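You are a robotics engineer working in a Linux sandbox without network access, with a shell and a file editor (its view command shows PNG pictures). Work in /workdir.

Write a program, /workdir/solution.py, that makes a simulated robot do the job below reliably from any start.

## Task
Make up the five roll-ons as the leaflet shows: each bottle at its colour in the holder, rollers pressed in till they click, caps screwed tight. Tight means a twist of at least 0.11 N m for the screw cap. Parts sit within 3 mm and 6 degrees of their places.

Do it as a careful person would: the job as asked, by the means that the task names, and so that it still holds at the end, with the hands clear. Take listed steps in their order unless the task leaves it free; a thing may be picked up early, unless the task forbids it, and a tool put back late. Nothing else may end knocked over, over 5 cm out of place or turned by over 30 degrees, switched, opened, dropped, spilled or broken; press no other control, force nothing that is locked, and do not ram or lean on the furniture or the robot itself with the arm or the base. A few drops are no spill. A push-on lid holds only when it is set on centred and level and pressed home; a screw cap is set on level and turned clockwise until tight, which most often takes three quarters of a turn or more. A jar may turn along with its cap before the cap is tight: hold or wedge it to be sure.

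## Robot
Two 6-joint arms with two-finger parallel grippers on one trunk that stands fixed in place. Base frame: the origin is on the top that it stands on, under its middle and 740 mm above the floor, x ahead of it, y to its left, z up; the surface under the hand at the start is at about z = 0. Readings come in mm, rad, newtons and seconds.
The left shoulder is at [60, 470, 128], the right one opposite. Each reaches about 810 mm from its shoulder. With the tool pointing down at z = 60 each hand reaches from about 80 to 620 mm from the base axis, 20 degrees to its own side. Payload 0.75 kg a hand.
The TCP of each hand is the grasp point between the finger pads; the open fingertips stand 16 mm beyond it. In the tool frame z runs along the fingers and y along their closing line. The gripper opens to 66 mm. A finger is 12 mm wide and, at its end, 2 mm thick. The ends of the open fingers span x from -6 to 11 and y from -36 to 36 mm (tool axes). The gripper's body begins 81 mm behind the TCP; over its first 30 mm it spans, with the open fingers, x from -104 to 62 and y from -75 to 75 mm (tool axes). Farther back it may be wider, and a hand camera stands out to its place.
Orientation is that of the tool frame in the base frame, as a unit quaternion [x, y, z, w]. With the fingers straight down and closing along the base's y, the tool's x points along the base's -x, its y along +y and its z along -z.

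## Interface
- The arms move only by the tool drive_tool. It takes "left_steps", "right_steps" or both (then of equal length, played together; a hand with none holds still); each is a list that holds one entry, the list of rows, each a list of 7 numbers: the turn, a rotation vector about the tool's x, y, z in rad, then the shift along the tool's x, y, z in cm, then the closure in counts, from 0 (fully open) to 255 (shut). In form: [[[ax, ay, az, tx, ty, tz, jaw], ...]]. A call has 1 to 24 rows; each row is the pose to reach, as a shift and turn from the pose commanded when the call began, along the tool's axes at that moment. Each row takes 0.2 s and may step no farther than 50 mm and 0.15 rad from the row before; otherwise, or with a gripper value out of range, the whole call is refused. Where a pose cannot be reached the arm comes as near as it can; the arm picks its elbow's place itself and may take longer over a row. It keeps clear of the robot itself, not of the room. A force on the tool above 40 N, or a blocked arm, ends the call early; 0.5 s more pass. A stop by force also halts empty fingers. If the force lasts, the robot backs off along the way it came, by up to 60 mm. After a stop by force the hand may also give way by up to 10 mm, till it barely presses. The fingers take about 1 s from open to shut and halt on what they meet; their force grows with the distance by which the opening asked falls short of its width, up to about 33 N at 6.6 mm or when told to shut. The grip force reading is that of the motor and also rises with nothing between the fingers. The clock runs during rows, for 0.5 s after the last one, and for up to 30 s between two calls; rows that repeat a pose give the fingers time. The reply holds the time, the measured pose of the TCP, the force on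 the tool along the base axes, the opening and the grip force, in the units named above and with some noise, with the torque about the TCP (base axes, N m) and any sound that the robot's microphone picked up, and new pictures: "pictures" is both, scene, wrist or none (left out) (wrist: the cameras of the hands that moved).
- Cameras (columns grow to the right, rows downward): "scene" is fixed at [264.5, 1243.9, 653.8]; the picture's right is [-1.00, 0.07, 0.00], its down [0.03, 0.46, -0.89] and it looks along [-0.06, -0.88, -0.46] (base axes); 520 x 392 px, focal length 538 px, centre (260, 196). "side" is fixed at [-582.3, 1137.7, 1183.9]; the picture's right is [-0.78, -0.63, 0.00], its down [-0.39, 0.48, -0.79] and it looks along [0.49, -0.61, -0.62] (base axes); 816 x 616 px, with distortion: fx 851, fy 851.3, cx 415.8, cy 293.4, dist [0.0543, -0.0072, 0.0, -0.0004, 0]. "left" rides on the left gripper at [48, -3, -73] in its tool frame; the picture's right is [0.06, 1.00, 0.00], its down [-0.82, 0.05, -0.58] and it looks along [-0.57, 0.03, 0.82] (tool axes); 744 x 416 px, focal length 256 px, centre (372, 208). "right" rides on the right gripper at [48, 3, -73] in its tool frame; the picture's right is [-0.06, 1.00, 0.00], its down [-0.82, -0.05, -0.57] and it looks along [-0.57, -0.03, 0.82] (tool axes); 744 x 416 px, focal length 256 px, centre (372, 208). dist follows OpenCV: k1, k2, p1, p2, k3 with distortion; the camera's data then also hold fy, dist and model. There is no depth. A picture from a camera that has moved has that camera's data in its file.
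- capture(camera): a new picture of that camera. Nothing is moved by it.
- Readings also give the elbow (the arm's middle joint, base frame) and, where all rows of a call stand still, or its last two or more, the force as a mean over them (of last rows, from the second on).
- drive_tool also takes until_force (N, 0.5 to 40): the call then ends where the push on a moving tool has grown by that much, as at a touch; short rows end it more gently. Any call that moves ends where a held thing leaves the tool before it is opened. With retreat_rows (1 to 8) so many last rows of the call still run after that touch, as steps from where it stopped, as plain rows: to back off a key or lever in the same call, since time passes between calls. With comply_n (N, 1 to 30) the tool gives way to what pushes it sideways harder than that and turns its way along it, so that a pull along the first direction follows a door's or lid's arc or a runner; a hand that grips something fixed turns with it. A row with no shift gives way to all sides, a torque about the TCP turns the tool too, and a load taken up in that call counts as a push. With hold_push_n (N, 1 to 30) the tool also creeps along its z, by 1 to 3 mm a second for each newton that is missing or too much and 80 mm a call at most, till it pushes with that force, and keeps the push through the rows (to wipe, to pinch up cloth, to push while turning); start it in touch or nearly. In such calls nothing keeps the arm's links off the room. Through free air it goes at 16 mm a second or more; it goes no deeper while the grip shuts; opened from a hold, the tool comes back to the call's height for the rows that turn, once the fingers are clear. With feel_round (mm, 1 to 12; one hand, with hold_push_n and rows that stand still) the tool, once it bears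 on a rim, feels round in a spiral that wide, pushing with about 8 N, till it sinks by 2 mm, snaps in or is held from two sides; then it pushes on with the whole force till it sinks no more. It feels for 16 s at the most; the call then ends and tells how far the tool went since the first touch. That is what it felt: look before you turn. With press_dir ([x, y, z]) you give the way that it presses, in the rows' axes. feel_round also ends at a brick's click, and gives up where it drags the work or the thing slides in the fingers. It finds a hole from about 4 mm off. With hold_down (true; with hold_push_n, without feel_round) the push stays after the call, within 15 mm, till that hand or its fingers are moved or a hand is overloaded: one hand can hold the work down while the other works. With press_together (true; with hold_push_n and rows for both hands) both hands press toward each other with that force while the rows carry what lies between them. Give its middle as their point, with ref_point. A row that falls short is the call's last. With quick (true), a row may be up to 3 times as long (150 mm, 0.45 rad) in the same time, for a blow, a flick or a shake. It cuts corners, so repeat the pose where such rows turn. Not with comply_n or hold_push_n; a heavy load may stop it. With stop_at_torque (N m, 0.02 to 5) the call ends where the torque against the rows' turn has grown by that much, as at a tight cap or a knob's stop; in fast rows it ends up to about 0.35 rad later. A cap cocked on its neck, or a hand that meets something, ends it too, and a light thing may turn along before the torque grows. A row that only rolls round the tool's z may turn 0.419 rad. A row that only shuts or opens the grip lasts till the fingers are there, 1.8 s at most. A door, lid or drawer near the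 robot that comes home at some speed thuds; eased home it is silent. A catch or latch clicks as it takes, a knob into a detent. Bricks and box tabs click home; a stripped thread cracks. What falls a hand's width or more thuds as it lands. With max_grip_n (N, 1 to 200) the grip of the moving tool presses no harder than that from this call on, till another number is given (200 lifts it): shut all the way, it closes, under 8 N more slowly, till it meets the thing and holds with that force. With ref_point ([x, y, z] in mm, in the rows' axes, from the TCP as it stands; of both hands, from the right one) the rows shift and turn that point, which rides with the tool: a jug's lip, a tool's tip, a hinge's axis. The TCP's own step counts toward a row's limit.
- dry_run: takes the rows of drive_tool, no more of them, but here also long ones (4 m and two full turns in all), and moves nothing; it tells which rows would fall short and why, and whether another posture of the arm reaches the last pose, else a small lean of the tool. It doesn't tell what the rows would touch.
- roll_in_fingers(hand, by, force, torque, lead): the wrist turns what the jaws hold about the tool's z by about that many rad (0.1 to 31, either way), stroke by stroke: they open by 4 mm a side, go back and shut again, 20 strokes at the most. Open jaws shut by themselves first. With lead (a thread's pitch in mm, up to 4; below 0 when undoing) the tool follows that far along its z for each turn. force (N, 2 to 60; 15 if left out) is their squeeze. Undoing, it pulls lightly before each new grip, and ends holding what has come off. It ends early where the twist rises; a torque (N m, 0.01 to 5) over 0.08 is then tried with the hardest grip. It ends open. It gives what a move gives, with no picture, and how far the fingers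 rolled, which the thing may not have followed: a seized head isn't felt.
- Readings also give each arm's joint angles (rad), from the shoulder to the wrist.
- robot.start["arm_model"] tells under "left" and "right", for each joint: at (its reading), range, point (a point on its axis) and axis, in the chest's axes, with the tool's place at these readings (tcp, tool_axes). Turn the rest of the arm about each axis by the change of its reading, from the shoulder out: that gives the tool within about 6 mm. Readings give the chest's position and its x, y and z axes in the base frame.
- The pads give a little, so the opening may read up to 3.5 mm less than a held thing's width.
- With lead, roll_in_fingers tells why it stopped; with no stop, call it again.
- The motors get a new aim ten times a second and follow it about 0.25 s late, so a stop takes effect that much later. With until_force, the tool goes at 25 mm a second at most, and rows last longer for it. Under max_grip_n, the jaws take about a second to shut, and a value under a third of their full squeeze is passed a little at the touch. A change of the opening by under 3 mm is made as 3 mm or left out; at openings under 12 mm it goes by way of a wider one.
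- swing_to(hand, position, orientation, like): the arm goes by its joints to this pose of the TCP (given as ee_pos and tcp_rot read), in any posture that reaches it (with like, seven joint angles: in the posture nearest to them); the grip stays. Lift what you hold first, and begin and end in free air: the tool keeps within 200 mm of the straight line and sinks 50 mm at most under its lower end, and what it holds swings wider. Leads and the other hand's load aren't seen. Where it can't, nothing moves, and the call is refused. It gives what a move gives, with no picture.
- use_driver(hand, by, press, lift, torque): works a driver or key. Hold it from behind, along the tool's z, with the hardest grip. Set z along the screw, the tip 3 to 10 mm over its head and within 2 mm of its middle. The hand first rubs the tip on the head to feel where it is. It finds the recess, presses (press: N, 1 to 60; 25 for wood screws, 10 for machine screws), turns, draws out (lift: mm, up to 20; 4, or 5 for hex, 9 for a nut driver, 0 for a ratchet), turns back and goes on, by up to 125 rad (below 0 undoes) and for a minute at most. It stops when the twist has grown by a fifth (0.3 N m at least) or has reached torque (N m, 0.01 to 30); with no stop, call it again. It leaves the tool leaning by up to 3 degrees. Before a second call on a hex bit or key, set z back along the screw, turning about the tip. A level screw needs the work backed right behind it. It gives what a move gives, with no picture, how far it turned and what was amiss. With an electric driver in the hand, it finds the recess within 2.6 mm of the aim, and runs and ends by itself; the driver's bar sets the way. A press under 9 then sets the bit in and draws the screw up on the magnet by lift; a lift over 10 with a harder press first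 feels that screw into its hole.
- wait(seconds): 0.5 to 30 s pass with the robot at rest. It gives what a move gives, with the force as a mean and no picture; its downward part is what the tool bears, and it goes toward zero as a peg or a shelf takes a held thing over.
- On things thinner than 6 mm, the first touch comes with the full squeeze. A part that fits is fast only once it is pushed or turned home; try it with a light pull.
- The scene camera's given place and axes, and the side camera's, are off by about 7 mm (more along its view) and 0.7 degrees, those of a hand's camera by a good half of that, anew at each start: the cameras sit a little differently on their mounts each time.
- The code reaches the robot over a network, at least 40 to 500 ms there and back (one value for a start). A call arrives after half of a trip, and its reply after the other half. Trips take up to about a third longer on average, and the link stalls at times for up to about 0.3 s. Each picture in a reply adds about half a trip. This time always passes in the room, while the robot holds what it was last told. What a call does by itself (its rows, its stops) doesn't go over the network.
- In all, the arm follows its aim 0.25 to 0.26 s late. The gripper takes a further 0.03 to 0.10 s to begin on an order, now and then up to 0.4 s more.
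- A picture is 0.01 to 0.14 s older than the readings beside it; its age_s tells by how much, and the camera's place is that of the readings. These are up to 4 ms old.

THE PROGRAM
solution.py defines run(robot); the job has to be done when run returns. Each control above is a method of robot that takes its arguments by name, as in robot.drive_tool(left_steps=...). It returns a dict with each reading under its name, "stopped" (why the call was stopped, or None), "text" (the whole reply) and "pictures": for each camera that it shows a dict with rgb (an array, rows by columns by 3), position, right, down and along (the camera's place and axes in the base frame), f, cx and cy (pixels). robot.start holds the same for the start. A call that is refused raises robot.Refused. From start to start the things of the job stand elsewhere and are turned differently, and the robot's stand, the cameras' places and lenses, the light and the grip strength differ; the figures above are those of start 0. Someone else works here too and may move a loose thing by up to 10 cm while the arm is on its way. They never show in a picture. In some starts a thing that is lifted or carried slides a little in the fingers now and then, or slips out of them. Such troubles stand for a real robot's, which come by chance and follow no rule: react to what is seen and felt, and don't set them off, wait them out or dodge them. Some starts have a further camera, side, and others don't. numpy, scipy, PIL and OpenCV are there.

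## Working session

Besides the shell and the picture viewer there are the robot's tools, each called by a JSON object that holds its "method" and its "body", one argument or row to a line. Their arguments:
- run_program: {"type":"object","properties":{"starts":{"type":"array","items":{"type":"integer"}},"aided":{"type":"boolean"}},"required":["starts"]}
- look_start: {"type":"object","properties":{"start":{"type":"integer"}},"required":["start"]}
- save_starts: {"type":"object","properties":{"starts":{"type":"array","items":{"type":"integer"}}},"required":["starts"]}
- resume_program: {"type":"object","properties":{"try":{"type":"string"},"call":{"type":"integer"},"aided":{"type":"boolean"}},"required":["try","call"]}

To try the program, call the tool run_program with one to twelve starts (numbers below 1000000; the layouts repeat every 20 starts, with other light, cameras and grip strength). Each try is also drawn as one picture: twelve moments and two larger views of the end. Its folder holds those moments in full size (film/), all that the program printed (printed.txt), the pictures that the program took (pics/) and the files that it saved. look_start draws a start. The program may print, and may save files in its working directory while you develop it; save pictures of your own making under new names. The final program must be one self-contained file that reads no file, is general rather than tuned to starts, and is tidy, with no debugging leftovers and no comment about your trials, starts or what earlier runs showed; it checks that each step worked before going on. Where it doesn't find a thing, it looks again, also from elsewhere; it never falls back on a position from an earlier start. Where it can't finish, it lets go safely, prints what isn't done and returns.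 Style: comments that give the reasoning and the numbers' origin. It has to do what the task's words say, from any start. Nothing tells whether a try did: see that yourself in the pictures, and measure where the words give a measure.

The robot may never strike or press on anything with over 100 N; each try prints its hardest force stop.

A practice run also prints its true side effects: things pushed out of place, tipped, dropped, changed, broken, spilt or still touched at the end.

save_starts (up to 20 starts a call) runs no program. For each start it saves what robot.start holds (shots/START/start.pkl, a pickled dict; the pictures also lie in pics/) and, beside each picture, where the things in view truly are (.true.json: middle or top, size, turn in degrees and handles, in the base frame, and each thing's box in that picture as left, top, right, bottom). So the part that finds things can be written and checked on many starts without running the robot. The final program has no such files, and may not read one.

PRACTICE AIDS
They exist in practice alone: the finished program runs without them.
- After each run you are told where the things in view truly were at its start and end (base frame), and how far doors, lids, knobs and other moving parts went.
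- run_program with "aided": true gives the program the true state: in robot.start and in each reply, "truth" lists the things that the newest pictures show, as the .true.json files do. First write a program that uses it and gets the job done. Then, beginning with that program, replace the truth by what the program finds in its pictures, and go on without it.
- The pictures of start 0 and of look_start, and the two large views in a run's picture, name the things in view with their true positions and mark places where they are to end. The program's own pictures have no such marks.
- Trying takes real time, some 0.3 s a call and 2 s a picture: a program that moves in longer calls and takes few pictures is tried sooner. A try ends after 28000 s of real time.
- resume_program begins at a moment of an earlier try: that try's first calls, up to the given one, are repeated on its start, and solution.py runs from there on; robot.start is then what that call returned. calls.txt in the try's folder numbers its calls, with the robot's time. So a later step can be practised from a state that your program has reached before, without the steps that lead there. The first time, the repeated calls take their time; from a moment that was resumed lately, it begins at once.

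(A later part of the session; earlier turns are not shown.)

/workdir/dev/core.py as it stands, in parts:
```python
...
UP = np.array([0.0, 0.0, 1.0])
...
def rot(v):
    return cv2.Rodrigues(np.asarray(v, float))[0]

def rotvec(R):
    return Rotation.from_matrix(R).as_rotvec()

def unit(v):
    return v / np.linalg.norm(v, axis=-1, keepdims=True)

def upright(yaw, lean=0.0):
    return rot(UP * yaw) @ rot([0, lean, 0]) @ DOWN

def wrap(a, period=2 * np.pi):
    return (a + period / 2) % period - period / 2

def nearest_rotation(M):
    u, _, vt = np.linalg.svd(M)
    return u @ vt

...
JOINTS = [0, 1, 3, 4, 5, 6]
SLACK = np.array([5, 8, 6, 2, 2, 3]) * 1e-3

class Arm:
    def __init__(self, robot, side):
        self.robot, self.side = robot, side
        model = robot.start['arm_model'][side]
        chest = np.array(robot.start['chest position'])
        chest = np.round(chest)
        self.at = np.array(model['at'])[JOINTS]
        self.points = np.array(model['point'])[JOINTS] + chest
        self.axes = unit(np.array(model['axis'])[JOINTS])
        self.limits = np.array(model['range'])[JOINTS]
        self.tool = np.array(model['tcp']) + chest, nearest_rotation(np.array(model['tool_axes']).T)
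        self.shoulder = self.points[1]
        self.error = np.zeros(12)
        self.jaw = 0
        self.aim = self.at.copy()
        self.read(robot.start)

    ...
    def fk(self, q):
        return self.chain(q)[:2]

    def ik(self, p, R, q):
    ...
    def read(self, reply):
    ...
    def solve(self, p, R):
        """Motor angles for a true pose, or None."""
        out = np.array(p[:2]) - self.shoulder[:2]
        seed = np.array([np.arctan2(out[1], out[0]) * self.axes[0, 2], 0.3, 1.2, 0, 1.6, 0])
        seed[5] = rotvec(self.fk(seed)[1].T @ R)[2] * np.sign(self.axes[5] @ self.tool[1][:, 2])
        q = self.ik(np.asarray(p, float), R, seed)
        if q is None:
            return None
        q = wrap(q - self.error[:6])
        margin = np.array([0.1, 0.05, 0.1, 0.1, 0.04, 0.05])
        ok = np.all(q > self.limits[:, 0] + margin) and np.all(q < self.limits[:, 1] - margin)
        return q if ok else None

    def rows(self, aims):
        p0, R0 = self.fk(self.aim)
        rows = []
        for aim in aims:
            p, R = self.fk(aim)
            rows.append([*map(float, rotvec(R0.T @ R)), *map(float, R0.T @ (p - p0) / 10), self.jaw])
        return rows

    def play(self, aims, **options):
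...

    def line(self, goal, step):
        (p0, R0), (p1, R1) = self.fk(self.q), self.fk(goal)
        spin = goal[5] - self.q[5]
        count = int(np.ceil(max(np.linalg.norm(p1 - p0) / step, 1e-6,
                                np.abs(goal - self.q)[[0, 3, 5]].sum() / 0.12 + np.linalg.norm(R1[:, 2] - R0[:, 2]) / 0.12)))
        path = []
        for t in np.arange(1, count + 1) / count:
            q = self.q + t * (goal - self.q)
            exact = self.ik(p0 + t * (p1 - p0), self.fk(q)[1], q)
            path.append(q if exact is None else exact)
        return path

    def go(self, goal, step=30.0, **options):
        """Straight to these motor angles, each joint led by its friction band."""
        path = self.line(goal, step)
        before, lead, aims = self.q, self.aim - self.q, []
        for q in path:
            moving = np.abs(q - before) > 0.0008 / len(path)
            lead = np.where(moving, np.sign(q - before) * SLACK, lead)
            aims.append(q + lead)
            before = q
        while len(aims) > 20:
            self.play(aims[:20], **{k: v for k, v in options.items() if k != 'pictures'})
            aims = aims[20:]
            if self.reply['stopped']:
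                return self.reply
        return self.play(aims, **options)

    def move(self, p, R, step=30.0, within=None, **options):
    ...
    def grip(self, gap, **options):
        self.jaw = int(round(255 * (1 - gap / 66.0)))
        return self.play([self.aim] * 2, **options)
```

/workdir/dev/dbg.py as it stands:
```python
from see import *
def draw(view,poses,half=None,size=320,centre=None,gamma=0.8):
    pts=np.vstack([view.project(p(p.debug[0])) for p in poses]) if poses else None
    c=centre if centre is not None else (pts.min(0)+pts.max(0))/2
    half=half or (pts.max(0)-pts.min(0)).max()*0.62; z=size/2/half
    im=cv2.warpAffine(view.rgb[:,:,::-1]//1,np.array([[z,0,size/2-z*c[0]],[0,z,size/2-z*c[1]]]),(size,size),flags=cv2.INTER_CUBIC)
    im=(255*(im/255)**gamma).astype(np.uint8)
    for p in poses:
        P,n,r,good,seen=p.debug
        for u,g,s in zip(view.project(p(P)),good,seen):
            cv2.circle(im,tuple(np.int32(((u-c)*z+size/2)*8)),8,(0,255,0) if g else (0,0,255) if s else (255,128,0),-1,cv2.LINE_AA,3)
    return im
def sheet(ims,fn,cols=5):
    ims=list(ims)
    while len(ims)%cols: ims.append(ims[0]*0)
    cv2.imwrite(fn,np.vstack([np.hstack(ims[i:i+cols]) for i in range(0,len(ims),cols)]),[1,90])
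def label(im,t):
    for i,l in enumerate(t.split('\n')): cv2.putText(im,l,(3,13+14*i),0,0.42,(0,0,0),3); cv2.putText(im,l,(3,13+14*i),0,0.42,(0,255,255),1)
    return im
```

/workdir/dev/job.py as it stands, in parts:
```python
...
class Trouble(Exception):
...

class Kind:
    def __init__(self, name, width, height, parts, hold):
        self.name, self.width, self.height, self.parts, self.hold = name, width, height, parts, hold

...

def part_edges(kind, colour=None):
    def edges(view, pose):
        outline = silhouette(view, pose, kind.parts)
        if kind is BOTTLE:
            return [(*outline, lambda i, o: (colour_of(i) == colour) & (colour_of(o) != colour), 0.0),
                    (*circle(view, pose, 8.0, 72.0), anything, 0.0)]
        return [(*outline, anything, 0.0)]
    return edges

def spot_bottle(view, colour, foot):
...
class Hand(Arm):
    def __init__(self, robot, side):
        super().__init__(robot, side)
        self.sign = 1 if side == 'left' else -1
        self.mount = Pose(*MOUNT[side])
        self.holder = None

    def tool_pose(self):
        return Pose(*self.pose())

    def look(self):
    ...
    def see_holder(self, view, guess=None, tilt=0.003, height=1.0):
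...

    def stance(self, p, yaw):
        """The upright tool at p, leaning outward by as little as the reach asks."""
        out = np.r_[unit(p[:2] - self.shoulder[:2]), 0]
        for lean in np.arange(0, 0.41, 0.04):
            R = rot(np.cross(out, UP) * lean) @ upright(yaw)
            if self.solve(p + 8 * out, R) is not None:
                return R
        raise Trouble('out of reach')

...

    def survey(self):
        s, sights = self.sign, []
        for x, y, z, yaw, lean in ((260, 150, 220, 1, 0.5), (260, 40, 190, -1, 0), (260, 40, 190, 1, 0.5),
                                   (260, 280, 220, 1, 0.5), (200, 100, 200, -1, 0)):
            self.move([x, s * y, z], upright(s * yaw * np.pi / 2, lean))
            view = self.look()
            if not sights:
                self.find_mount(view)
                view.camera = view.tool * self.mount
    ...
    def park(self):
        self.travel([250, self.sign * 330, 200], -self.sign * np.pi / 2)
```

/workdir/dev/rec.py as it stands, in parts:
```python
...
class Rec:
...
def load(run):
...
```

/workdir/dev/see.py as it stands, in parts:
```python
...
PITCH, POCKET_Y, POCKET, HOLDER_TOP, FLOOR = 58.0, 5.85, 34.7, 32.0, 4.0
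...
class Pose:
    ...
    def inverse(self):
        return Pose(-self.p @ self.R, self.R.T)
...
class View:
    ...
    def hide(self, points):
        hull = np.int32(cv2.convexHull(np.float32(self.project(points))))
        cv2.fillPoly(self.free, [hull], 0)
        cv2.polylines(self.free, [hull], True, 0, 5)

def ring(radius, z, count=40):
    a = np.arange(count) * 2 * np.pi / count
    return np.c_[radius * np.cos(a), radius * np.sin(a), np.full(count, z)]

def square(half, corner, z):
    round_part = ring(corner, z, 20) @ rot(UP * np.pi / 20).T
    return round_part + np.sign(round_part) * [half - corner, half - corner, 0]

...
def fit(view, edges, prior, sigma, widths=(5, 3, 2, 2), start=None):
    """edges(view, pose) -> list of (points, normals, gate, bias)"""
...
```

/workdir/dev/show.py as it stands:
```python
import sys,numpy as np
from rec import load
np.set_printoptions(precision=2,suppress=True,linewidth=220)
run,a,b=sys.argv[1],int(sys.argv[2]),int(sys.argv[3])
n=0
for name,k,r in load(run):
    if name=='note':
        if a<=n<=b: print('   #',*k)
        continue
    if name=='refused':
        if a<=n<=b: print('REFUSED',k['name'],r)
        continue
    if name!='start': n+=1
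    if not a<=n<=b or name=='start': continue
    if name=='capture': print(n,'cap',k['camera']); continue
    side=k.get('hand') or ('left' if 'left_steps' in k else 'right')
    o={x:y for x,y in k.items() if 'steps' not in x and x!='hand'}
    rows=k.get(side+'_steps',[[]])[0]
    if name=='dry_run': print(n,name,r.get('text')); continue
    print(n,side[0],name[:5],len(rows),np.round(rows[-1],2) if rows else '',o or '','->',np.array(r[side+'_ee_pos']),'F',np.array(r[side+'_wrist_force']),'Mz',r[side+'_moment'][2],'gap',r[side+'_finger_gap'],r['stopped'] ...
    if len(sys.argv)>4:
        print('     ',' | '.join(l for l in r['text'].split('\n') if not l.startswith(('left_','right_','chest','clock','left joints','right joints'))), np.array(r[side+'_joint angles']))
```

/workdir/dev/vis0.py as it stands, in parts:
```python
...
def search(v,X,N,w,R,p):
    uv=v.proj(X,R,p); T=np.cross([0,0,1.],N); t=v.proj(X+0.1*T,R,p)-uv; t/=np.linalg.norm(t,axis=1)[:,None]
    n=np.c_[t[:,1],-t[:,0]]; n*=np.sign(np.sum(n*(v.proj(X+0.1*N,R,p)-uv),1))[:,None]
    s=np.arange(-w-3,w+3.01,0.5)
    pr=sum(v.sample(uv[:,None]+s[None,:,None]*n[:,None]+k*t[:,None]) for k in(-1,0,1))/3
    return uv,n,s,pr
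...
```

```bash
cd /workdir/runs/008_start0; wc -l map.txt; head -c 1500 map.txt; echo; sed -n '2p;12p;40p;95p;100p;110p;160p;175p;200p' map.txt | cut -c1-900
```

```text
191 map.txt
[np.float64(235.51651237807454), np.float64(374.1148922791594), 40] -3.4 [ 0.5  -0.29  2.56 -0.    0.87 -2.9 ] {'stopped': None, 'text': 'every row is in reach', 'every row is in reach': '', 'truth': [{'name': 'capping holder', 'centre': [218.0, 138.0, 16.0], 'size': [296.0, 76.0, 32.0], 'yaw': -29.0, 'tilt': 0, 'foot_top_z': [0.0, 32.0]}, {'name': 'red scent bottle', 'centre': [330.0, 418.0, 40.0], 'size': [32.0, 32.0, 72.0], 'yaw': -74.0, 'tilt': 0, 'foot_top_z': [4.0, 76.0]}, {'name': 'yellow scent bottle', 'centre': [312.0, 480.0, 40.0], 'size': [32.0, 32.0, 72.0], 'yaw': -74.0, 'tilt': 0, 'foot_top_z': [4.0, 76.0]}, {'name': 'green scent bottle', 'centre': [278.0, 370.0, 40.0], 'size': [32.0, 32.0, 72.0], 'yaw': -74.0, 'tilt': 0, 'foot_top_z': [4.0, 76.0]}, {'name': 'blue scent bottle', 'centre': [348.0, 357.0, 40.0], 'size': [32.0, 32.0, 72.0], 'yaw': -74.0, 'tilt': 0, 'foot_top_z': [4.0, 76.0]}, {'name': 'purple scent bottle', 'centre': [260.0, 431.0, 40.0], 'size': [32.0, 32.0, 72.0], 'yaw': -74.0, 'tilt': 0, 'foot_top_z': [4.0, 76.0]}, {'name': 'ball roller', 'centre': [256.0, -82.0, 24.0], 'size': [19.0, 19.0, 27.0], 'yaw': -96.0, 'tilt': 0, 'foot_top_z': [11.0, 38.0]}, {'name': 'screw cap', 'centre': [318.0, -89.0, 21.0], 'size': [29.0, 29.0, 34.0], 'yaw': -96.0, 'tilt': 0, 'foot_top_z': [4.0, 39.0]}, {'name': 'ball roller', 'centre': [251.0, -130.0, 24.0], 'size': [19.0, 19.0, 27.0], 'yaw': -96.0, 'tilt': 0, 'foot_top_z': [11.0, 38.0]}, {'name': 'screw cap', 'cent
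[120, 30, 60] -4.34 [ 1.44  0.39  1.6  -0.    1.15 -2.9 ] {'stopped': None, 'text': "left hand would fall short: row 3 (row 3: the arm would meet the robot's body; short by 51.0 mm and 1.745 rad; no clear posture reaches the last pose from here; it does with the tool turned by [-0.087, 0.244, 0.0] rad about the base axes)", 'left hand would fall short': "row 3 (row 3: the arm would meet the robot's body; short by 51.0 mm and 1.745 rad; no clear posture reaches the last pose from here; it does with the tool turned by [-0.087, 0.244, 0.0] rad about the base axes)", 'truth': [{'name': 'capping holder', 'centre': [218.0, 138.0, 16.0], 'size': [296.0, 76.0, 32.0], 'yaw': -29.0, 'tilt': 0, 'foot_top_z': [0.0, 32.0]}, {'name': 'red scent bottle', 'centre': [330.0, 418.0, 40.0], 'size': [32.0, 32.0, 72.0], 'yaw': -74.0, 'tilt': 0, 'foot_top_z': [4.0, 76.0]}, {'name': 'yellow scent bottle', 'cent
[120, 30, 60] -2.34 [ 1.44  0.39  1.6  -0.    1.15 -0.9 ] {'stopped': None, 'text': "left hand would fall short: row 3 (row 3: the arm would meet the robot's body; short by 50.0 mm and 0.209 rad; no clear posture reaches the last pose from here; it does with the tool turned by [-0.192, 0.175, 0.0] rad about the base axes)", 'left hand would fall short': "row 3 (row 3: the arm would meet the robot's body; short by 50.0 mm and 0.209 rad; no clear posture reaches the last pose from here; it does with the tool turned by [-0.192, 0.175, 0.0] rad about the base axes)", 'truth': [{'name': 'capping holder', 'centre': [218.0, 138.0, 16.0], 'size': [296.0, 76.0, 32.0], 'yaw': -29.0, 'tilt': 0, 'foot_top_z': [0.0, 32.0]}, {'name': 'red scent bottle', 'centre': [330.0, 418.0, 40.0], 'size': [32.0, 32.0, 72.0], 'yaw': -74.0, 'tilt': 0, 'foot_top_z': [4.0, 76.0]}, {'name': 'yellow scent bottle', 'cent
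[120, 30, 110] -2.74 [ 1.44  0.34  1.51 -0.    1.3  -1.3 ] {'stopped': None, 'text': "left hand would fall short: row 3 (row 3: the arm would meet the robot's body; short by 50.0 mm and 0.262 rad; no clear posture reaches the last pose from here; it does with the tool turned by [-0.105, 0.244, 0.0] rad about the base axes)", 'left hand would fall short': "row 3 (row 3: the arm would meet the robot's body; short by 50.0 mm and 0.262 rad; no clear posture reaches the last pose from here; it does with the tool turned by [-0.105, 0.244, 0.0] rad about the base axes)", 'truth': [{'name': 'capping holder', 'centre': [218.0, 138.0, 16.0], 'size': [296.0, 76.0, 32.0], 'yaw': -29.0, 'tilt': 0, 'foot_top_z': [0.0, 32.0]}, {'name': 'red scent bottle', 'centre': [330.0, 418.0, 40.0], 'size': [32.0, 32.0, 72.0], 'yaw': -74.0, 'tilt': 0, 'foot_top_z': [4.0, 76.0]}, {'name': 'yellow scent bottle', 'cen
[150, 80, 60] -2.24 [ 1.34  0.27  1.8  -0.    1.08 -0.9 ] {'stopped': None, 'text': "left hand would fall short: row 3 (row 3: the arm would meet the robot's body; short by 4.0 mm and 0.017 rad; no clear posture reaches the last pose from here; it does with the tool turned by [0.157, 0.209, 0.0] rad about the base axes)", 'left hand would fall short': "row 3 (row 3: the arm would meet the robot's body; short by 4.0 mm and 0.017 rad; no clear posture reaches the last pose from here; it does with the tool turned by [0.157, 0.209, 0.0] rad about the base axes)", 'truth': [{'name': 'capping holder', 'centre': [218.0, 138.0, 16.0], 'size': [296.0, 76.0, 32.0], 'yaw': -29.0, 'tilt': 0, 'foot_top_z': [0.0, 32.0]}, {'name': 'red scent bottle', 'centre': [330.0, 418.0, 40.0], 'size': [32.0, 32.0, 72.0], 'yaw': -74.0, 'tilt': 0, 'foot_top_z': [4.0, 76.0]}, {'name': 'yellow scent bottle', 'centre':
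[150, 80, 60] -1.24 [1.34 0.27 1.8  0.   1.08 0.1 ] {'stopped': None, 'text': "left hand would fall short: row 3 (row 3: the arm would meet the robot's body; short by 4.0 mm and 0.0 rad; no clear posture reaches the last pose from here; it does with the tool turned by [-0.087, 0.244, 0.0] rad about the base axes)", 'left hand would fall short': "row 3 (row 3: the arm would meet the robot's body; short by 4.0 mm and 0.0 rad; no clear posture reaches the last pose from here; it does with the tool turned by [-0.087, 0.244, 0.0] rad about the base axes)", 'truth': [{'name': 'capping holder', 'centre': [218.0, 138.0, 16.0], 'size': [296.0, 76.0, 32.0], 'yaw': -29.0, 'tilt': 0, 'foot_top_z': [0.0, 32.0]}, {'name': 'red scent bottle', 'centre': [330.0, 418.0, 40.0], 'size': [32.0, 32.0, 72.0], 'yaw': -74.0, 'tilt': 0, 'foot_top_z': [4.0, 76.0]}, {'name': 'yellow scent bottle', 'centre': [312.0,
[150, 80, 60] 0.76 [1.34 0.27 1.8  0.   1.08 2.1 ] {'stopped': None, 'text': "left hand would fall short: row 3 (row 3: the arm would meet the robot's body; short by 4.0 mm and 0.017 rad; no clear posture reaches the last pose from here; it does with the tool turned by [-0.262, 0.017, 0.0] rad about the base axes)", 'left hand would fall short': "row 3 (row 3: the arm would meet the robot's body; short by 4.0 mm and 0.017 rad; no clear posture reaches the last pose from here; it does with the tool turned by [-0.262, 0.017, 0.0] rad about the base axes)", 'truth': [{'name': 'capping holder', 'centre': [218.0, 138.0, 16.0], 'size': [296.0, 76.0, 32.0], 'yaw': -29.0, 'tilt': 0, 'foot_top_z': [0.0, 32.0]}, {'name': 'red scent bottle', 'centre': [330.0, 418.0, 40.0], 'size': [32.0, 32.0, 72.0], 'yaw': -74.0, 'tilt': 0, 'foot_top_z': [4.0, 76.0]}, {'name': 'yellow scent bottle', 'centre': [312
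[120, 200, 60] 0.75 [ 1.35 -0.09  2.28  0.    0.96  2.1 ] {'stopped': None, 'text': "left hand would fall short: row 3 (row 3: the arm would meet the robot's body; short by 5.0 mm and 0.017 rad; no clear posture reaches the last pose from here; it does with the tool turned by [-0.262, 0.017, 0.0] rad about the base axes)", 'left hand would fall short': "row 3 (row 3: the arm would meet the robot's body; short by 5.0 mm and 0.017 rad; no clear posture reaches the last pose from here; it does with the tool turned by [-0.262, 0.017, 0.0] rad about the base axes)", 'truth': [{'name': 'capping holder', 'centre': [218.0, 138.0, 16.0], 'size': [296.0, 76.0, 32.0], 'yaw': -29.0, 'tilt': 0, 'foot_top_z': [0.0, 32.0]}, {'name': 'red scent bottle', 'centre': [330.0, 418.0, 40.0], 'size': [32.0, 32.0, 72.0], 'yaw': -74.0, 'tilt': 0, 'foot_top_z': [4.0, 76.0]}, {'name': 'yellow scent bottle', 'centre
[120, 200, 170] -1.65 [ 1.35 -0.25  2.03 -0.    1.36 -0.3 ] {'stopped': None, 'text': "left hand would fall short: row 3 (row 3: the arm would meet the robot's body; short by 5.0 mm and 0.035 rad; no clear posture reaches the last pose from here; it does with the tool turned by [0.017, 0.262, 0.0] rad about the base axes)", 'left hand would fall short': "row 3 (row 3: the arm would meet the robot's body; short by 5.0 mm and 0.035 rad; no clear posture reaches the last pose from here; it does with the tool turned by [0.017, 0.262, 0.0] rad about the base axes)", 'truth': [{'name': 'capping holder', 'centre': [218.0, 138.0, 16.0], 'size': [296.0, 76.0, 32.0], 'yaw': -29.0, 'tilt': 0, 'foot_top_z': [0.0, 32.0]}, {'name': 'red scent bottle', 'centre': [330.0, 418.0, 40.0], 'size': [32.0, 32.0, 72.0], 'yaw': -74.0, 'tilt': 0, 'foot_top_z': [4.0, 76.0]}, {'name': 'yellow scent bottle', 'centre
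```

```bash
cd /workdir; cat > solution.py <<'E'
import numpy as np, sys, re
sys.path.insert(0,'/workdir/dev')
from rec import Rec
from job import *
np.set_printoptions(precision=2,suppress=True,linewidth=200)
def run(robot):
    robot=Rec(robot)
    L,R=Hand(robot,'left'),Hand(robot,'right'); R.park()
    f=open('map.txt','w')
    def ok(h,p,yaw):
        q=h.solve(np.array(p,float),upright(yaw))
        if q is None: return '   -'
        path=[h.q+(q-h.q)*t for t in (0.33,0.66,1)]
        r=robot.dry_run(**{h.side+'_steps':[h.rows(path)]})
        if 'short' in r['text']: print(p,round(yaw,2),q.round(2),r['text'],file=f)
        m=re.search(r'short by ([\d.]+) mm',r['text'])
        return '%4d'%float(m.group(1)) if m else '   .'
    for h in (L,R):
        h.move([260,h.sign*150,150],upright(-h.sign*1.0))
        for z in (60,170):
            print(h.side,z,'x=',list(range(40,220,20)))
            for y in (300,240,180,120,60,0,-40):
                print('%4d'%y,''.join(ok(h,[x,h.sign*y,z],-h.sign*1.3) for x in range(40,220,20)))
        h.park()
E
```

```text
(no output)
```

{"method": "run_program", "body": {
  "starts": [8]
}}

```text
start 8: the program ran to its end; ended at 41 s after 259 calls; force stops 0; side effects: none; picture: runs/009_start8/film.png
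truly, at the start (base frame, mm): capping holder middle [202.0, 67.0, 16.0], turned 48.0 degrees; red scent bottle middle [305.0, 347.0, 40.0], turned -96.0 degrees; yellow scent bottle middle [311.0, 410.0, 40.0], turned -96.0 degrees; green scent bottle middle [238.0, 321.0, 40.0], turned -96.0 degrees; blue scent bottle middle [299.0, 283.0, 40.0], turned -96.0 degrees; purple scent bottle middle [244.0, 385.0, 40.0], turned -96.0 degrees; ball roller middle [219.0, -137.0, 24.0], turned -93.0 degrees; screw cap middle [281.0, -140.0, 21.0], turned -93.0 degrees; ball roller middle [217.0, -185.0, 24.0], turned -93.0 degrees; screw cap middle [279.0, -188.0, 21.0], turned -93.0 degrees; ball roller middle [214.0, -233.0, 24.0], turned -93.0 degrees; screw cap middle [276.0, -236.0, 21.0], turned -93.0 degrees; ball roller middle [212.0, -280.0, 24.0], turned -93.0 degrees; screw cap middle [274.0, -284.0, 21.0], turned -93.0 degrees; ball roller middle [209.0, -328.0, 24.0], turned -93.0 degrees; screw cap middle [271.0, -332.0, 21.0], turned -93.0 degrees
truly, at the end (base frame, mm): capping holder middle [202.0, 67.0, 16.0], turned 48.0 degrees; red scent bottle middle [305.0, 347.0, 40.0], turned -96.0 degrees; yellow scent bottle middle [311.0, 410.0, 40.0], turned -96.0 degrees; green scent bottle middle [238.0, 321.0, 40.0], turned -96.0 degrees; blue scent bottle middle [299.0, 283.0, 40.0], turned -96.0 degrees; purple scent bottle middle [244.0, 385.0, 40.0], turned -96.0 degrees; ball roller middle [219.0, -137.0, 24.0], turned -93.0 degrees; screw cap middle [281.0, -140.0, 21.0], turned -93.0 degrees; ball roller middle [217.0, -185.0, 24.0], turned -93.0 degrees; screw cap middle [279.0, -188.0, 21.0], turned -93.0 degrees; ball roller middle [214.0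, -233.0, 24.0], turned -93.0 degrees; screw cap middle [276.0, -236.0, 21.0], turned -93.0 degrees; ball roller middle [212.0, -280.0, 24.0], turned -93.0 degrees; screw cap middle [274.0, -284.0, 21.0], turned -93.0 degrees; ball roller middle [209.0, -328.0, 24.0], turned -93.0 degrees; screw cap middle [271.0, -332.0, 21.0], turned -93.0 degrees
left 60 x= [40, 60, 80, 100, 120, 140, 160, 180, 200]
 300   45  16  61   .   .   .   .   .   .
 240   36  16  66  28   .   .   .   .   .
 180   32  16  67  41  12   .   .   .   .
 120   31  17  71  49  26   3   .   .   .
  60   32  19   5  63  42  19   .   .   .
   0   36  21   7  82  61  39  15   .   .
 -40   40  25   9  94  75  52  28   .   .
left 170 x= [40, 60, 80, 100, 120, 140, 160, 180, 200]
 300   42  15  54   .   .   .   .   .   .
 240   34  15  57  26   .   .   .   .   .
 180   30  15  57  34  11   .   .   .   .
 120   29  15  64  44  23   4   .   .   .
  60   31  19   4  58  38  18   .   .   .
   0   34  21   8  74  56  36  13   .   .
 -40   38  24  10  87  67  47  24   .   .
right 60 x= [40, 60, 80, 100, 120, 140, 160, 180, 200]
 300   51  23  65   .   .   .   .   .   .
 240   42  21  71  29   .   .   .   .   .
 180   37  19  70  42  13   .   .   .   .
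 120   35  20   5  51  27   6   .   .   .
  60   36  22   9  64  43  21   .   .   .
   0   39  26  12  82  61  40  16   .   .
 -40   43  29  15  95  75  53  30   .   .
right 170 x= [40, 60, 80, 100, 120, 140, 160, 180, 200]
 300   50  23  60   .   .   .   .   .   .
 240   41  21  63  26   .   .   .   .   .
 180   35  19  61  37  14   .   .   .   .
 120   34  20   6  46  27   7   .   .   .
  60   34  22   9  59  39  21   .   .   .
   0   38  26  13  75  56  36  16   .   .
 -40   42  29  16  86  68  48  27   4   .
```

```bash
cd /workdir/runs/009_start8; grep -E '^\[(40|60|80|100|120|140), (0|120|300), 60\]' map.txt | cut -c1-330; python3 - <<'E'
import pickle
s=pickle.load(open('/workdir/shots/8/start.pkl','rb'))
print(s['arm_model']['left']); print(s.keys())
E
```

```text
[40, 300, 60] -1.3 [ 1.69 -0.46  2.61  0.    1.    0.39] left hand would fall short: row 2, 3 (row 2: the arm would meet the robot's body; short by 45.0 mm and 0.052 rad; no clear posture reaches the last pose from here; it does with the tool turned by [-0.14, 0.506, -0.017] rad about the base axes)
[60, 300, 60] -1.3 [ 1.57 -0.47  2.61  0.    1.    0.27] left hand would fall short: row 2, 3 (row 2: the arm would meet the robot's body; short by 16.0 mm and 0.017 rad; no clear posture reaches the last pose from here; it does with the tool turned by [-0.07, 0.244, 0.0] rad about the base axes)
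[80, 300, 60] -1.3 [ 1.45 -0.46  2.61  0.    1.    0.15] left hand would fall short: row 3 (row 3: the arm would meet the robot's body; short by 61.0 mm and 0.07 rad; no clear posture reaches the last pose from here; it does with the tool turned by [-0.07, 0.244, 0.0] rad about the base axes)
[40, 120, 60] -1.3 [1.63 0.12 2.   0.   1.01 0.33] left hand would fall short: row 2, 3 (row 2: the arm would meet the robot's body; short by 31.0 mm and 0.035 rad; no clear posture reaches the last pose from here; it does with the tool turned by [-0.14, 0.506, -0.017] rad about the base axes)
[60, 120, 60] -1.3 [1.57 0.12 2.01 0.   1.01 0.27] left hand would fall short: row 2, 3 (row 2: the arm would meet the robot's body; short by 17.0 mm and 0.017 rad; no clear posture reaches the last pose from here; it does with the tool turned by [-0.14, 0.506, -0.017] rad about the base axes)
[80, 120, 60] -1.3 [1.51 0.12 2.   0.   1.01 0.21] left hand would fall short: row 3 (row 3: the arm would meet the robot's body; short by 71.0 mm and 0.105 rad; no clear posture reaches the last pose from here; it does with the tool turned by [-0.14, 0.506, -0.017] rad about the base axes)
[100, 120, 60] -1.3 [1.46 0.13 2.   0.   1.02 0.16] left hand would fall short: row 3 (row 3: the arm would meet the robot's body; short by 49.0 mm and 0.087 rad; no clear posture reaches the last pose from here; it does with the tool turned by [-0.07, 0.244, 0.0] rad about the base axes)
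[120, 120, 60] -1.3 [1.4  0.14 1.99 0.   1.02 0.1 ] left hand would fall short: row 3 (row 3: the arm would meet the robot's body; short by 26.0 mm and 0.052 rad; no clear posture reaches the last pose from here; it does with the tool turned by [-0.07, 0.244, 0.0] rad about the base axes)
[140, 120, 60] -1.3 [ 1.35  0.15  1.97 -0.    1.02  0.05] left hand would fall short: row 3 (row 3: the arm would meet the robot's body; short by 3.0 mm and 0.0 rad; no clear posture reaches the last pose from here; it does with the tool turned by [-0.07, 0.244, 0.0] rad about the base axes)
[40, 0, 60] -1.3 [1.61 0.48 1.46 0.   1.2  0.31] left hand would fall short: row 2, 3 (row 2: the arm would meet the robot's body; short by 36.0 mm and 0.035 rad; no clear posture reaches the last pose from here)
[60, 0, 60] -1.3 [1.57 0.47 1.46 0.   1.2  0.27] left hand would fall short: row 2, 3 (row 2: the arm would meet the robot's body; short by 21.0 mm and 0.017 rad; no clear posture reaches the last pose from here)
[80, 0, 60] -1.3 [1.53 0.48 1.46 0.   1.2  0.23] left hand would fall short: row 2, 3 (row 2: the arm would meet the robot's body; short by 7.0 mm and 0.0 rad; no clear posture reaches the last pose from here; it does with the tool turned by [-0.14, 0.506, -0.017] rad about the base axes)
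[100, 0, 60] -1.3 [1.49 0.48 1.45 0.   1.21 0.18] left hand would fall short: row 3 (row 3: the arm would meet the robot's body; short by 82.0 mm and 0.087 rad; no clear posture reaches the last pose from here; it does with the tool turned by [-0.14, 0.506, -0.017] rad about the base axes)
[120, 0, 60] -1.3 [1.44 0.49 1.44 0.   1.21 0.14] left hand would fall short: row 3 (row 3: the arm would meet the robot's body; short by 61.0 mm and 0.07 rad; no clear posture reaches the last pose from here; it does with the tool turned by [-0.07, 0.244, 0.0] rad about the base axes)
[140, 0, 60] -1.3 [1.4  0.5  1.43 0.   1.22 0.1 ] left hand would fall short: row 3 (row 3: the arm would meet the robot's body; short by 39.0 mm and 0.052 rad; no clear posture reaches the last pose from here; it does with the tool turned by [-0.07, 0.244, 0.0] rad about the base axes)
[40, 0, 60] 1.3 [1.61 0.48 1.46 0.   1.2  0.31] right hand would fall short: row 2, 3 (row 2: the arm would meet the robot's body; short by 39.0 mm and 0.035 rad; no clear posture reaches the last pose from here)
[60, 0, 60] 1.3 [1.57 0.47 1.46 0.   1.2  0.27] right hand would fall short: row 2, 3 (row 2: the arm would meet the robot's body; short by 26.0 mm and 0.035 rad; no clear posture reaches the last pose from here)
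[80, 0, 60] 1.3 [1.53 0.48 1.46 0.   1.2  0.23] right hand would fall short: row 2, 3 (row 2: the arm would meet the robot's body; short by 12.0 mm and 0.017 rad; no clear posture reaches the last pose from here; it does with the tool turned by [0.14, 0.506, 0.017] rad about the base axes)
[100, 0, 60] 1.3 [1.49 0.48 1.45 0.   1.21 0.19] right hand would fall short: row 3 (row 3: the arm would meet the robot's body; short by 82.0 mm and 0.105 rad; no clear posture reaches the last pose from here; it does with the tool turned by [-0.262, 0.454, 0.0] rad about the base axes)
[120, 0, 60] 1.3 [1.44 0.49 1.44 0.   1.21 0.14] right hand would fall short: row 3 (row 3: the arm would meet the robot's body; short by 61.0 mm and 0.07 rad; no clear posture reaches the last pose from here; it does with the tool turned by [0.07, 0.244, 0.0] rad about the base axes)
[140, 0, 60] 1.3 [1.4  0.5  1.43 0.   1.22 0.1 ] right hand would fall short: row 3 (row 3: the arm would meet the robot's body; short by 40.0 mm and 0.052 rad; no clear posture reaches the last pose from here; it does with the tool turned by [-0.122, 0.227, 0.0] rad about the base axes)
{'at': [1.10828, 0.63286, 0.0, 0.6538, 0.00052, 1.87867, 1.09781], 'range': [[-3.05433, 3.05433], [-1.81514, 1.22173], [0.0, 0.0], [0.03491, 3.10669], [-3.05433, 3.05433], [-1.8326, 2.19911], [-3.05433, 3.05433]], 'point': [[60.0, 470.0, -48.0], [60.0, 470.0, 0.0], [60.0, 470.0, 0.0], [160.6, 268.3, 206.7], [246.3, 96.4, 262.8], [289.1, 10.5, 290.8], [287.9, 12.7, 186.1]], 'axis': [[0.0, 0.0, -1.0], [0.8949, 0.4462, 0.0], [0.0, 0.0, 0.0], [0.8949, 0.4462, 0.0], [-0.4284, 0.859, -0.2803], [0.895, 0.4461, -0.0005], [0.0111, -0.021, 0.9997]], 'slides': [False, False, False, False, False, False, False], 'tcp': [287.0, 14.7, 91.1], 'tool_axes':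 [[-0.9999, 0.0097, 0.0105], [0.0099, 0.9997, 0.0209], [-0.0103, 0.021, -0.9997]]}
dict_keys(['stopped', 'text', 'clock', 'left_ee_pos', 'left_tcp_rot', 'left_wrist_force', 'left_moment', 'left_finger_gap', 'left_grasp_force', 'left_joint angles', 'left_elbow', 'right_ee_pos', 'right_tcp_rot', 'right_wrist_force', 'right_moment', 'right_finger_gap', 'right_grasp_force', 'right_joint angles', 'right_elbow', 'chest position', 'chest axes', 'pictures', 'arm_model'])
```

```bash
cd /workdir/dev
cat > c2.py <<'E'
import pickle,json,numpy as np
from core import *
for s in range(20):
    T={}
    for c in ('scene','side','left','right'):
        try:
            for t in json.load(open(f'../shots/{s}/pics/000_{c}.true.json'))['things']: T[t['name']]=t
        except FileNotFoundError: pass
    H=T['capping holder']; R=rot(UP*np.radians(H['yaw']))
    P=np.array([R@[(k-2)*58,5.85,0]+H['centre'] for k in range(5)])[:,:2]
    out=[]
    for p in P:
        o=''
        for sg,n in ((1,'L'),(-1,'R')):
            d=np.hypot(p[0]-60,p[1]-sg*470); q=np.arctan2(470-sg*p[1],p[0]-60)
            if d<575: o+=n+('%d'%((q-1.31)*d) if q>1.31 else '')
        out.append(o)
    print(s,out)
E
python3 c2.py
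```

```text
0 ['L12', 'L', 'L', 'L', 'L']
1 ['L', 'L', 'L', 'L', 'L20']
2 ['LR', 'LR', 'L', 'L', 'L']
3 ['L', 'L', 'LR', 'R', 'R']
4 ['L', 'L', 'L', 'LR', 'LR10']
5 ['L', 'L', 'L', 'LR3', 'L21R27']
6 ['L', 'L', 'LR', 'LR', 'R']
7 ['L', 'L', 'L', 'LR', 'LR']
8 ['L67R59', 'L18R32', 'LR6', 'L', 'L']
9 ['LR22', 'LR', 'L', 'L', 'L']
10 ['L', 'L', 'L', 'LR', 'LR']
11 ['LR', 'LR', 'LR', 'L', 'L']
12 ['LR', 'LR', 'LR', 'L', 'L']
13 ['L15R5', 'LR', 'LR', 'L', 'L']
14 ['L17R34', 'LR', 'L', 'L', 'L']
15 ['LR', 'LR', 'LR5', 'L', 'L28']
16 ['L', 'L', 'L', 'L', 'L']
17 ['L', 'L', 'L', 'LR', 'LR']
18 ['LR', 'LR', 'L', 'L', 'L']
19 ['L', 'L', 'L', 'LR', 'LR']
```

```bash
cd /workdir/dev; python3 - <<'E'
s=open('core.py').read()
s=s.replace("""        self.tool = np.array(model['tcp'])""","""        self.limits += np.array([0.1, 0.05, 0.1, 0.1, 0.04, 0.05])[:, None] * [1, -1]
        self.limits[0, 1] = WAIST_STOP
        self.sign = 1 if side == 'left' else -1
        self.tool = np.array(model['tcp'])""")
s=s.replace("SLACK = np.array","WAIST_STOP = 1.315\nSLACK = np.array")
s=s.replace("""        margin = np.array([0.1, 0.05, 0.1, 0.1, 0.04, 0.05])
        ok = np.all(q > self.limits[:, 0] + margin) and np.all(q < self.limits[:, 1] - margin)
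        return q if ok else None
""","""        return q if np.all((q > self.limits[:, 0]) & (q < self.limits[:, 1])) else None
""")
i,j=s.index("    def line("),s.index("    def go(")
s=s[:i]+'''    def line(self, goal, step):
        (p0, R0), (p1, R1) = self.fk(self.q + self.error[:6]), self.fk(goal + self.error[:6])
        about = self.sign * (goal[5] - self.q[5] - goal[0] + self.q[0])
        spin = about + wrap(heading_of(R1) - heading_of(R0) - about)
        rest = rotvec(rot(-UP * spin) @ R1 @ R0.T)
        count = int(np.ceil(max(np.linalg.norm(p1 - p0) / step, (abs(spin) + np.linalg.norm(rest)) / 0.12, 1e-6)))
        path = []
        for t in np.arange(1, count + 1) / count:
            q = self.q + t * (goal - self.q)
            exact = self.ik(p0 + t * (p1 - p0), rot(UP * spin * t) @ rot(rest * t) @ R0, q + self.error[:6])
            path.append(q if exact is None else np.clip(exact - self.error[:6], *self.limits.T))
        return path

'''+s[j:]
s=s.replace("def nearest_rotation","""def heading_of(R):
    return np.arctan2(-R[0, 1], R[1, 1])

def nearest_rotation""")
s=s.replace("""    def rows(self, aims):
        p0, R0 = self.fk(self.aim)
        rows = []
        for aim in aims:
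            p, R = self.fk(aim)
            rows.append([*map(float, rotvec(R0.T @ R)), *map(float, R0.T @ (p - p0) / 10), self.jaw])
        return rows
""","""    def rows(self, aims):
        p0, R0 = self.fk(self.aim)
        rows = []
        for aim in aims:
            p, R = self.fk(aim)
            rows.append([*map(float, rotvec(R0.T @ R)), *map(float, R0.T @ (p - p0) / 10), self.jaw])
        return rows
""")
s=s.replace("""            aims.append(q + lead)
            before = q
""","""            last = aims[-1] if aims else self.aim
            (pa, Ra), (pb, Rb) = self.fk(last), self.fk(q + lead)
            parts = int(max(np.linalg.norm(pb - pa) / 45, np.linalg.norm(rotvec(Rb @ Ra.T)) / 0.14)) + 1
            aims += list(np.linspace(last, q + lead, parts + 1)[1:])
            before = q
""")
open('core.py','w').write(s)

s=open('job.py').read()
i,j=s.index("    def stance("),s.index("    def survey(")
s=s[:i]+'''    def reaches(self, p, R, spare=6.0):
        out = np.r_[unit(p[:2] - self.shoulder[:2]), 0]
        return self.solve(p + spare * (out - self.sign * np.cross(UP, out)), R) is not None

    def eased(self, p, R):
        """R, tipped by as little as it takes to reach p."""
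        out = np.r_[unit(p[:2] - self.shoulder[:2]), 0]
        for lean in np.arange(0, 0.61, 0.03):
            for axis in (np.cross(out, UP), -self.sign * out, unit(np.cross(out, UP) - self.sign * out)):
                if self.reaches(p, rot(axis * lean) @ R, 2.0):
                    return rot(axis * lean) @ R
        raise Trouble('out of reach')

    def attitude(self, kind, foot, yaws, leans=LEANS):
        """The least lean, and the first heading, at which the hand can hold a part that stands at foot."""
        for lean in leans:
            for yaw in yaws:
                tool = kind.grasp(foot, yaw, lean)
                roll = self.solve(tool.p, tool.R)
                if roll is not None and abs(roll[5]) < 2.7 and all(self.reaches(tool.p + UP * up, tool.R) for up in (0, kind.depth + 6)):
                    return yaw, lean
        return None

    def travel(self, tool, height=175.0):
        here = self.tool_pose()
        if np.linalg.norm((tool.p - here.p)[:2]) > 15 or np.linalg.norm(rotvec(tool.R @ here.R.T)) > 0.5:
            for end in (here, tool):
                if end.p[2] < height - 10:
                    above = np.r_[end.p[:2], height]
                    self.move(above, self.eased(above, end.R))
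        self.move(tool.p, self.eased(tool.p, tool.R))

'''+s[j:]
s=s.replace("self.travel([250, self.sign * 330, 200], -self.sign * np.pi / 2)","self.travel(Pose([250, self.sign * 330, 200], upright(-self.sign * np.pi / 2)))")
s=s.replace("        self.sign = 1 if side == 'left' else -1\n","")
i,j=s.index("class Kind:"),s.index("def part_edges")
s=s[:i]+'''LEANS = -np.arange(0, 0.56, 0.03)

class Kind:
    def __init__(self, name, width, height, parts, hold, depth):
        self.name, self.width, self.height, self.parts, self.hold, self.depth = name, width, height, parts, hold, depth

    def grasp(self, foot, yaw, lean):
        R = upright(yaw, lean)
        return Pose(foot + UP * self.hold - R[:, 2] * 10, R)

BOTTLE = Kind('bottle', 32.0, 72.0, [np.vstack([square(16, 5, 1), square(16, 5, 56), ring(10.5, 58)]),
                                     np.vstack([ring(10.4, 58), ring(10.4, 72)])], 46.0, 28.0)
ROLLER = Kind('roller', 19.0, 27.0, [np.vstack([ring(9.5, 9.2), ring(9.5, 19.5)] + [ring(6 * np.cos(a), 21 + 6 * np.sin(a)) for a in (0.4, 0.8, 1.2)])], 17.5, 9.0)
CAP = Kind('cap', 29.0, 34.5, [np.vstack([ring(14.5, 0), ring(14.3, 33), ring(13.3, 34.5)])], 22.0, 32.0)

'''+s[j:]
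open('job.py','w').write(s)
E
cat > /workdir/solution.py <<'E'
import numpy as np, sys
sys.path.insert(0,'/workdir/dev')
from rec import Rec
from job import *
from dbg import *
np.set_printoptions(precision=1,suppress=True,linewidth=200)
def up(t,z): return Pose(t.p+UP*z,t.R)
def run(robot):
    robot=Rec(robot)
    L,R=Hand(robot,'left'),Hand(robot,'right'); R.park()
    print(L.survey())
    h=L; ims=[]
    h.travel(Pose([290,380,200],upright(0))); v=h.look()
    B=[spot_bottle(v,k,4) for k in range(5)]
    for k in range(5):
        pk=h.holder([(k-2)*PITCH,POCKET_Y,FLOOR]); yaw2,lean=h.attitude(BOTTLE,pk,h.holder.yaw+np.pi/2*np.array([1,0,2,3]))
        b=B[k]; yaw=-np.pi/2+wrap(b.yaw,np.pi/2)
        h.jaw=int(255*(1-48/66))
        h.travel(up(BOTTLE.grasp(b.p,yaw,lean),50)); v=h.look()
        b=fit(v,part_edges(BOTTLE,k),b,[8,8,1,.003,.003,.2],(10,6,3,2)); ims.append(draw(v,[b]))
        yaw=-np.pi/2+wrap(b.yaw,np.pi/2); t=BOTTLE.grasp(b.p,yaw,lean)
        h.move(t.p,t.R,15,0.7); v=h.look()
        b2=fit(v,part_edges(BOTTLE,k),b,[8,8,1,.003,.003,.2],(10,6,3,2)); ims.append(draw(v,[b2]))
        print(k,lean,'at grasp',(h.tool_pose().inverse()*b2).p,b2.p-b.p,round(b2.support,2))
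        b2.R=rot(UP*yaw)
        h.grip(0); print(' gap',h.gap,h.reply['left_grasp_force'],h.reply['stopped'])
        held=h.tool_pose().inverse()*b2
        h.travel(up(BOTTLE.grasp(pk,yaw2,lean),43))
        for it in range(4):
            v=h.look()
            b=fit(v,part_edges(BOTTLE,k),v.tool*held,[3,3,3,.05,.05,.05],(8,5,3,2)); held=v.tool.inverse()*b
            for part in BOTTLE.parts: v.hide(b(part))
            H=h.see_holder(v,h.holder); 
            if it<2: ims.append(draw(v,[b,H],half=200))
            h.holder=H
            want=H*Pose([(k-2)*PITCH,POCKET_Y,HOLDER_TOP+4]); want.R=rot(UP*(b.yaw+wrap(H.yaw-b.yaw,np.pi/2)))
            print(' held',held.p,round(b.support,2),'holder',H.count,round(H.support,2),'miss',b.p-want.p,np.degrees(rotvec(b.R@want.R.T)))
            if it==3 or (it and np.linalg.norm((b.p-want.p)[:2])<0.6): break
            t=want*held.inverse(); h.move(t.p,t.R,15,0.5)
        t=want*held.inverse(); f0=h.force
        h.move(t.p-[0,0,12],t.R,4); print(' in',h.tool_pose().p-t.p,h.force-f0,h.reply['stopped'])
        h.move(t.p-[0,0,34],t.R,6); print(' in',h.tool_pose().p-t.p,h.force-f0,h.reply['stopped'])
        h.grip(44); h.travel(up(t,25)); v=h.look()
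        b=fit(v,part_edges(BOTTLE,k),H*Pose([(k-2)*PITCH,POCKET_Y,FLOOR]),[8,8,10,.05,.05,.2],(10,6,3,2)); ims.append(draw(v,[b]))
        print(' end',(H.inverse()*b).p,np.degrees(rotvec(H.R.T@b.R)))
    h.park()
    sheet(ims,'b.jpg')
E
```

```text
(no output)
```

{"method": "run_program", "body": {
  "starts": [0],
  "aided": true
}}

```text
start 0: the program ran to its end; ended at 218 s after 181 calls; force stops 0; side effects: none; picture: runs/010_start0/film.png
truly, at the start (base frame, mm): capping holder middle [218.0, 138.0, 16.0], turned -29.0 degrees; red scent bottle middle [330.0, 418.0, 40.0], turned -74.0 degrees; yellow scent bottle middle [312.0, 480.0, 40.0], turned -74.0 degrees; green scent bottle middle [278.0, 370.0, 40.0], turned -74.0 degrees; blue scent bottle middle [348.0, 357.0, 40.0], turned -74.0 degrees; purple scent bottle middle [260.0, 431.0, 40.0], turned -74.0 degrees; ball roller middle [256.0, -82.0, 24.0], turned -96.0 degrees; screw cap middle [318.0, -89.0, 21.0], turned -96.0 degrees; ball roller middle [251.0, -130.0, 24.0], turned -96.0 degrees; screw cap middle [313.0, -136.0, 21.0], turned -96.0 degrees; ball roller middle [246.0, -178.0, 24.0], turned -96.0 degrees; screw cap middle [308.0, -184.0, 21.0], turned -96.0 degrees; ball roller middle [242.0, -226.0, 24.0], turned -96.0 degrees; screw cap middle [303.0, -232.0, 21.0], turned -96.0 degrees; ball roller middle [237.0, -273.0, 24.0], turned -96.0 degrees; screw cap middle [298.0, -280.0, 21.0], turned -96.0 degrees
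truly, at the end (base frame, mm): capping holder middle [218.0, 138.0, 16.0], turned -29.0 degrees; red scent bottle middle [119.0, 198.0, 44.0], turned 151.0 degrees; yellow scent bottle middle [169.0, 171.0, 44.0], turned 61.0 degrees; green scent bottle middle [220.0, 143.0, 44.0], turned 61.0 degrees; blue scent bottle middle [271.0, 116.0, 44.0], turned 60.0 degrees; purple scent bottle middle [323.0, 88.0, 44.0], turned 59.0 degrees; ball roller middle [256.0, -82.0, 24.0], turned -96.0 degrees; screw cap middle [318.0, -89.0, 21.0], turned -96.0 degrees; ball roller middle [251.0, -130.0, 24.0], turned -96.0 degrees; screw cap middle [313.0, -136.0, 21.0], turned -96.0 degrees; ball roller middle [246.0, -178.0, 24.0], turned -96.0 degrees; screw cap middle [308.0, -184.0, 21.0], turned -96.0 degrees; ball roller middle [242.0, -226.0, 24.0], turned -96.0 degrees; screw cap middle [303.0, -232.0, 21.0], turned -96.0 degrees; ball roller middle [237.0, -273.0, 24.0], turned -96.0 degrees; screw cap middle [298.0, -280.0, 21.0], turned -96.0 degrees
[1.1 1.2 0.7 0.4 1.1]
0 -0.18 at grasp [ 8.6  0.3 55.5] [ 0.3 -0.   0.4] 0.82
 gap 30.8 33.3 None
 held [ 8.1  0.  55.8] 0.8 holder 96 0.99 miss [ 1.2 -0.5 10.5] [-0.1 -0.9 -0. ]
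 held [ 8.   0.2 55.9] 0.8 holder 92 0.96 miss [-0.8  0.4 -0.9] [0.1 0.  0.9]
 held [ 8.   0.2 55.8] 0.78 holder 92 0.97 miss [-0.3  0.1 -0.4] [0.2 0.1 0.2]
 in [ -0.1   0.9 -11.9] [1.5 0.2 0.6] None
 in [ -0.1  -0.1 -28.2] [-0.1  4.2 19.8] None
 end [-114.5    5.4    7.4] [ 0.1 -1.9 -0.2]
1 -0.0 at grasp [ 0.3  0.3 55.6] [0.1 0.2 0.5] 0.9
 gap 30.8 33.5 None
 held [ 0.2  0.2 57.2] 0.82 holder 343 0.86 miss [-0.2 -1.3  8.8] [-0.5  0.6  0.9]
 held [ 0.3  0.1 57.2] 0.83 holder 328 0.87 miss [-0.2 -0.3  0.1] [-0.1 -0.2 -0.2]
 in [  1.4  -0.4 -11.6] [ 2.3 -3.1  3. ] None
 in [  0.4   0.4 -29.2] [ 2.8 -0.4 15.6] None
 end [-59.7   3.7   5.3] [-2.6  0.9  2. ]
2 -0.0 at grasp [-0.   0.1 55.6] [0.5 0.2 0.6] 0.76
 gap 30.8 33.1 None
 held [-0.8  0.1 57.6] 0.78 holder 349 0.82 miss [-0.7  0.   9.4] [-0.9  0.4  0.8]
 held [-0.7  0.  57.4] 0.75 holder 343 0.82 miss [-0.8 -0.5  1.2] [-0.1  0.  -0.3]
 held [ 1.1  0.  56.8] 0.74 holder 333 0.81 miss [-1.9 -1.8  0.2] [-0.9  0.5  0.1]
 held [-0.6 -0.1 57.4] 0.81 holder 337 0.8 miss [-0.4  1.3 -1.2] [ 1.  -0.6  0.1]
 in [ -0.1   0.7 -10.5] [-2.3  3.1  1. ] None
 in [  0.5   0.9 -29.8] [-2.1  6.3 16. ] None
 end [-2.1  4.7  5.1] [-1.9  0.9  0.7]
3 -0.0 at grasp [-0.2 -0.2 56. ] [-0.   0.2  0.2] 0.67
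 gap 30.8 33.3 None
 held [-2.4  0.7 57.3] 0.73 holder 323 0.77 miss [ 4.  -0.5  8.9] [-0.6  0.5  1. ]
 held [-2.4  0.4 57.6] 0.76 holder 299 0.75 miss [-0.6 -0.2 -0.1] [-0.3 -0.3  0.6]
 in [ 2.  -1.1 -7.6] [-0.1  0.4  5.3] None
 in [  1.6  -2.3 -10.9] [-5.   9.9 36.6] None
 end [56.6  4.   5.4] [-2.3  0.3 -1.1]
4 -0.0 at grasp [ 0.9  0.  55.3] [-0.   0.4  0.6] 0.8
 gap 30.8 32.9 None
 held [ 1.7 -0.5 63.3] 0.35 holder 220 0.65 miss [ 0.5 -4.2  1.5] [-3.3  0.8 -0.6]
 held [ 2.2 -0.5 69.7] 0.48 holder 225 0.64 miss [-1.8  0.2 -3. ] [-0.6 -0.1  4.8]
 held [ 1.9 -0.5 71.6] 0.9 holder 225 0.66 miss [-1.9 -1.7 -0.1] [ 0.7 -0.3 -0. ]
 held [ 1.  -0.7 71.7] 0.85 holder 235 0.67 miss [ 0.3  0.6 -0.4] [ 0.4 -0.7 -1.6]
 in [ 0.8  1.  -8.3] [-1.8  4.3  3. ] None
 in [  1.6   1.2 -30.3] [-2.4  4.9 10.6] None
 end [115.5   6.1   4.1] [-1.8  0.2 -2.8]
```

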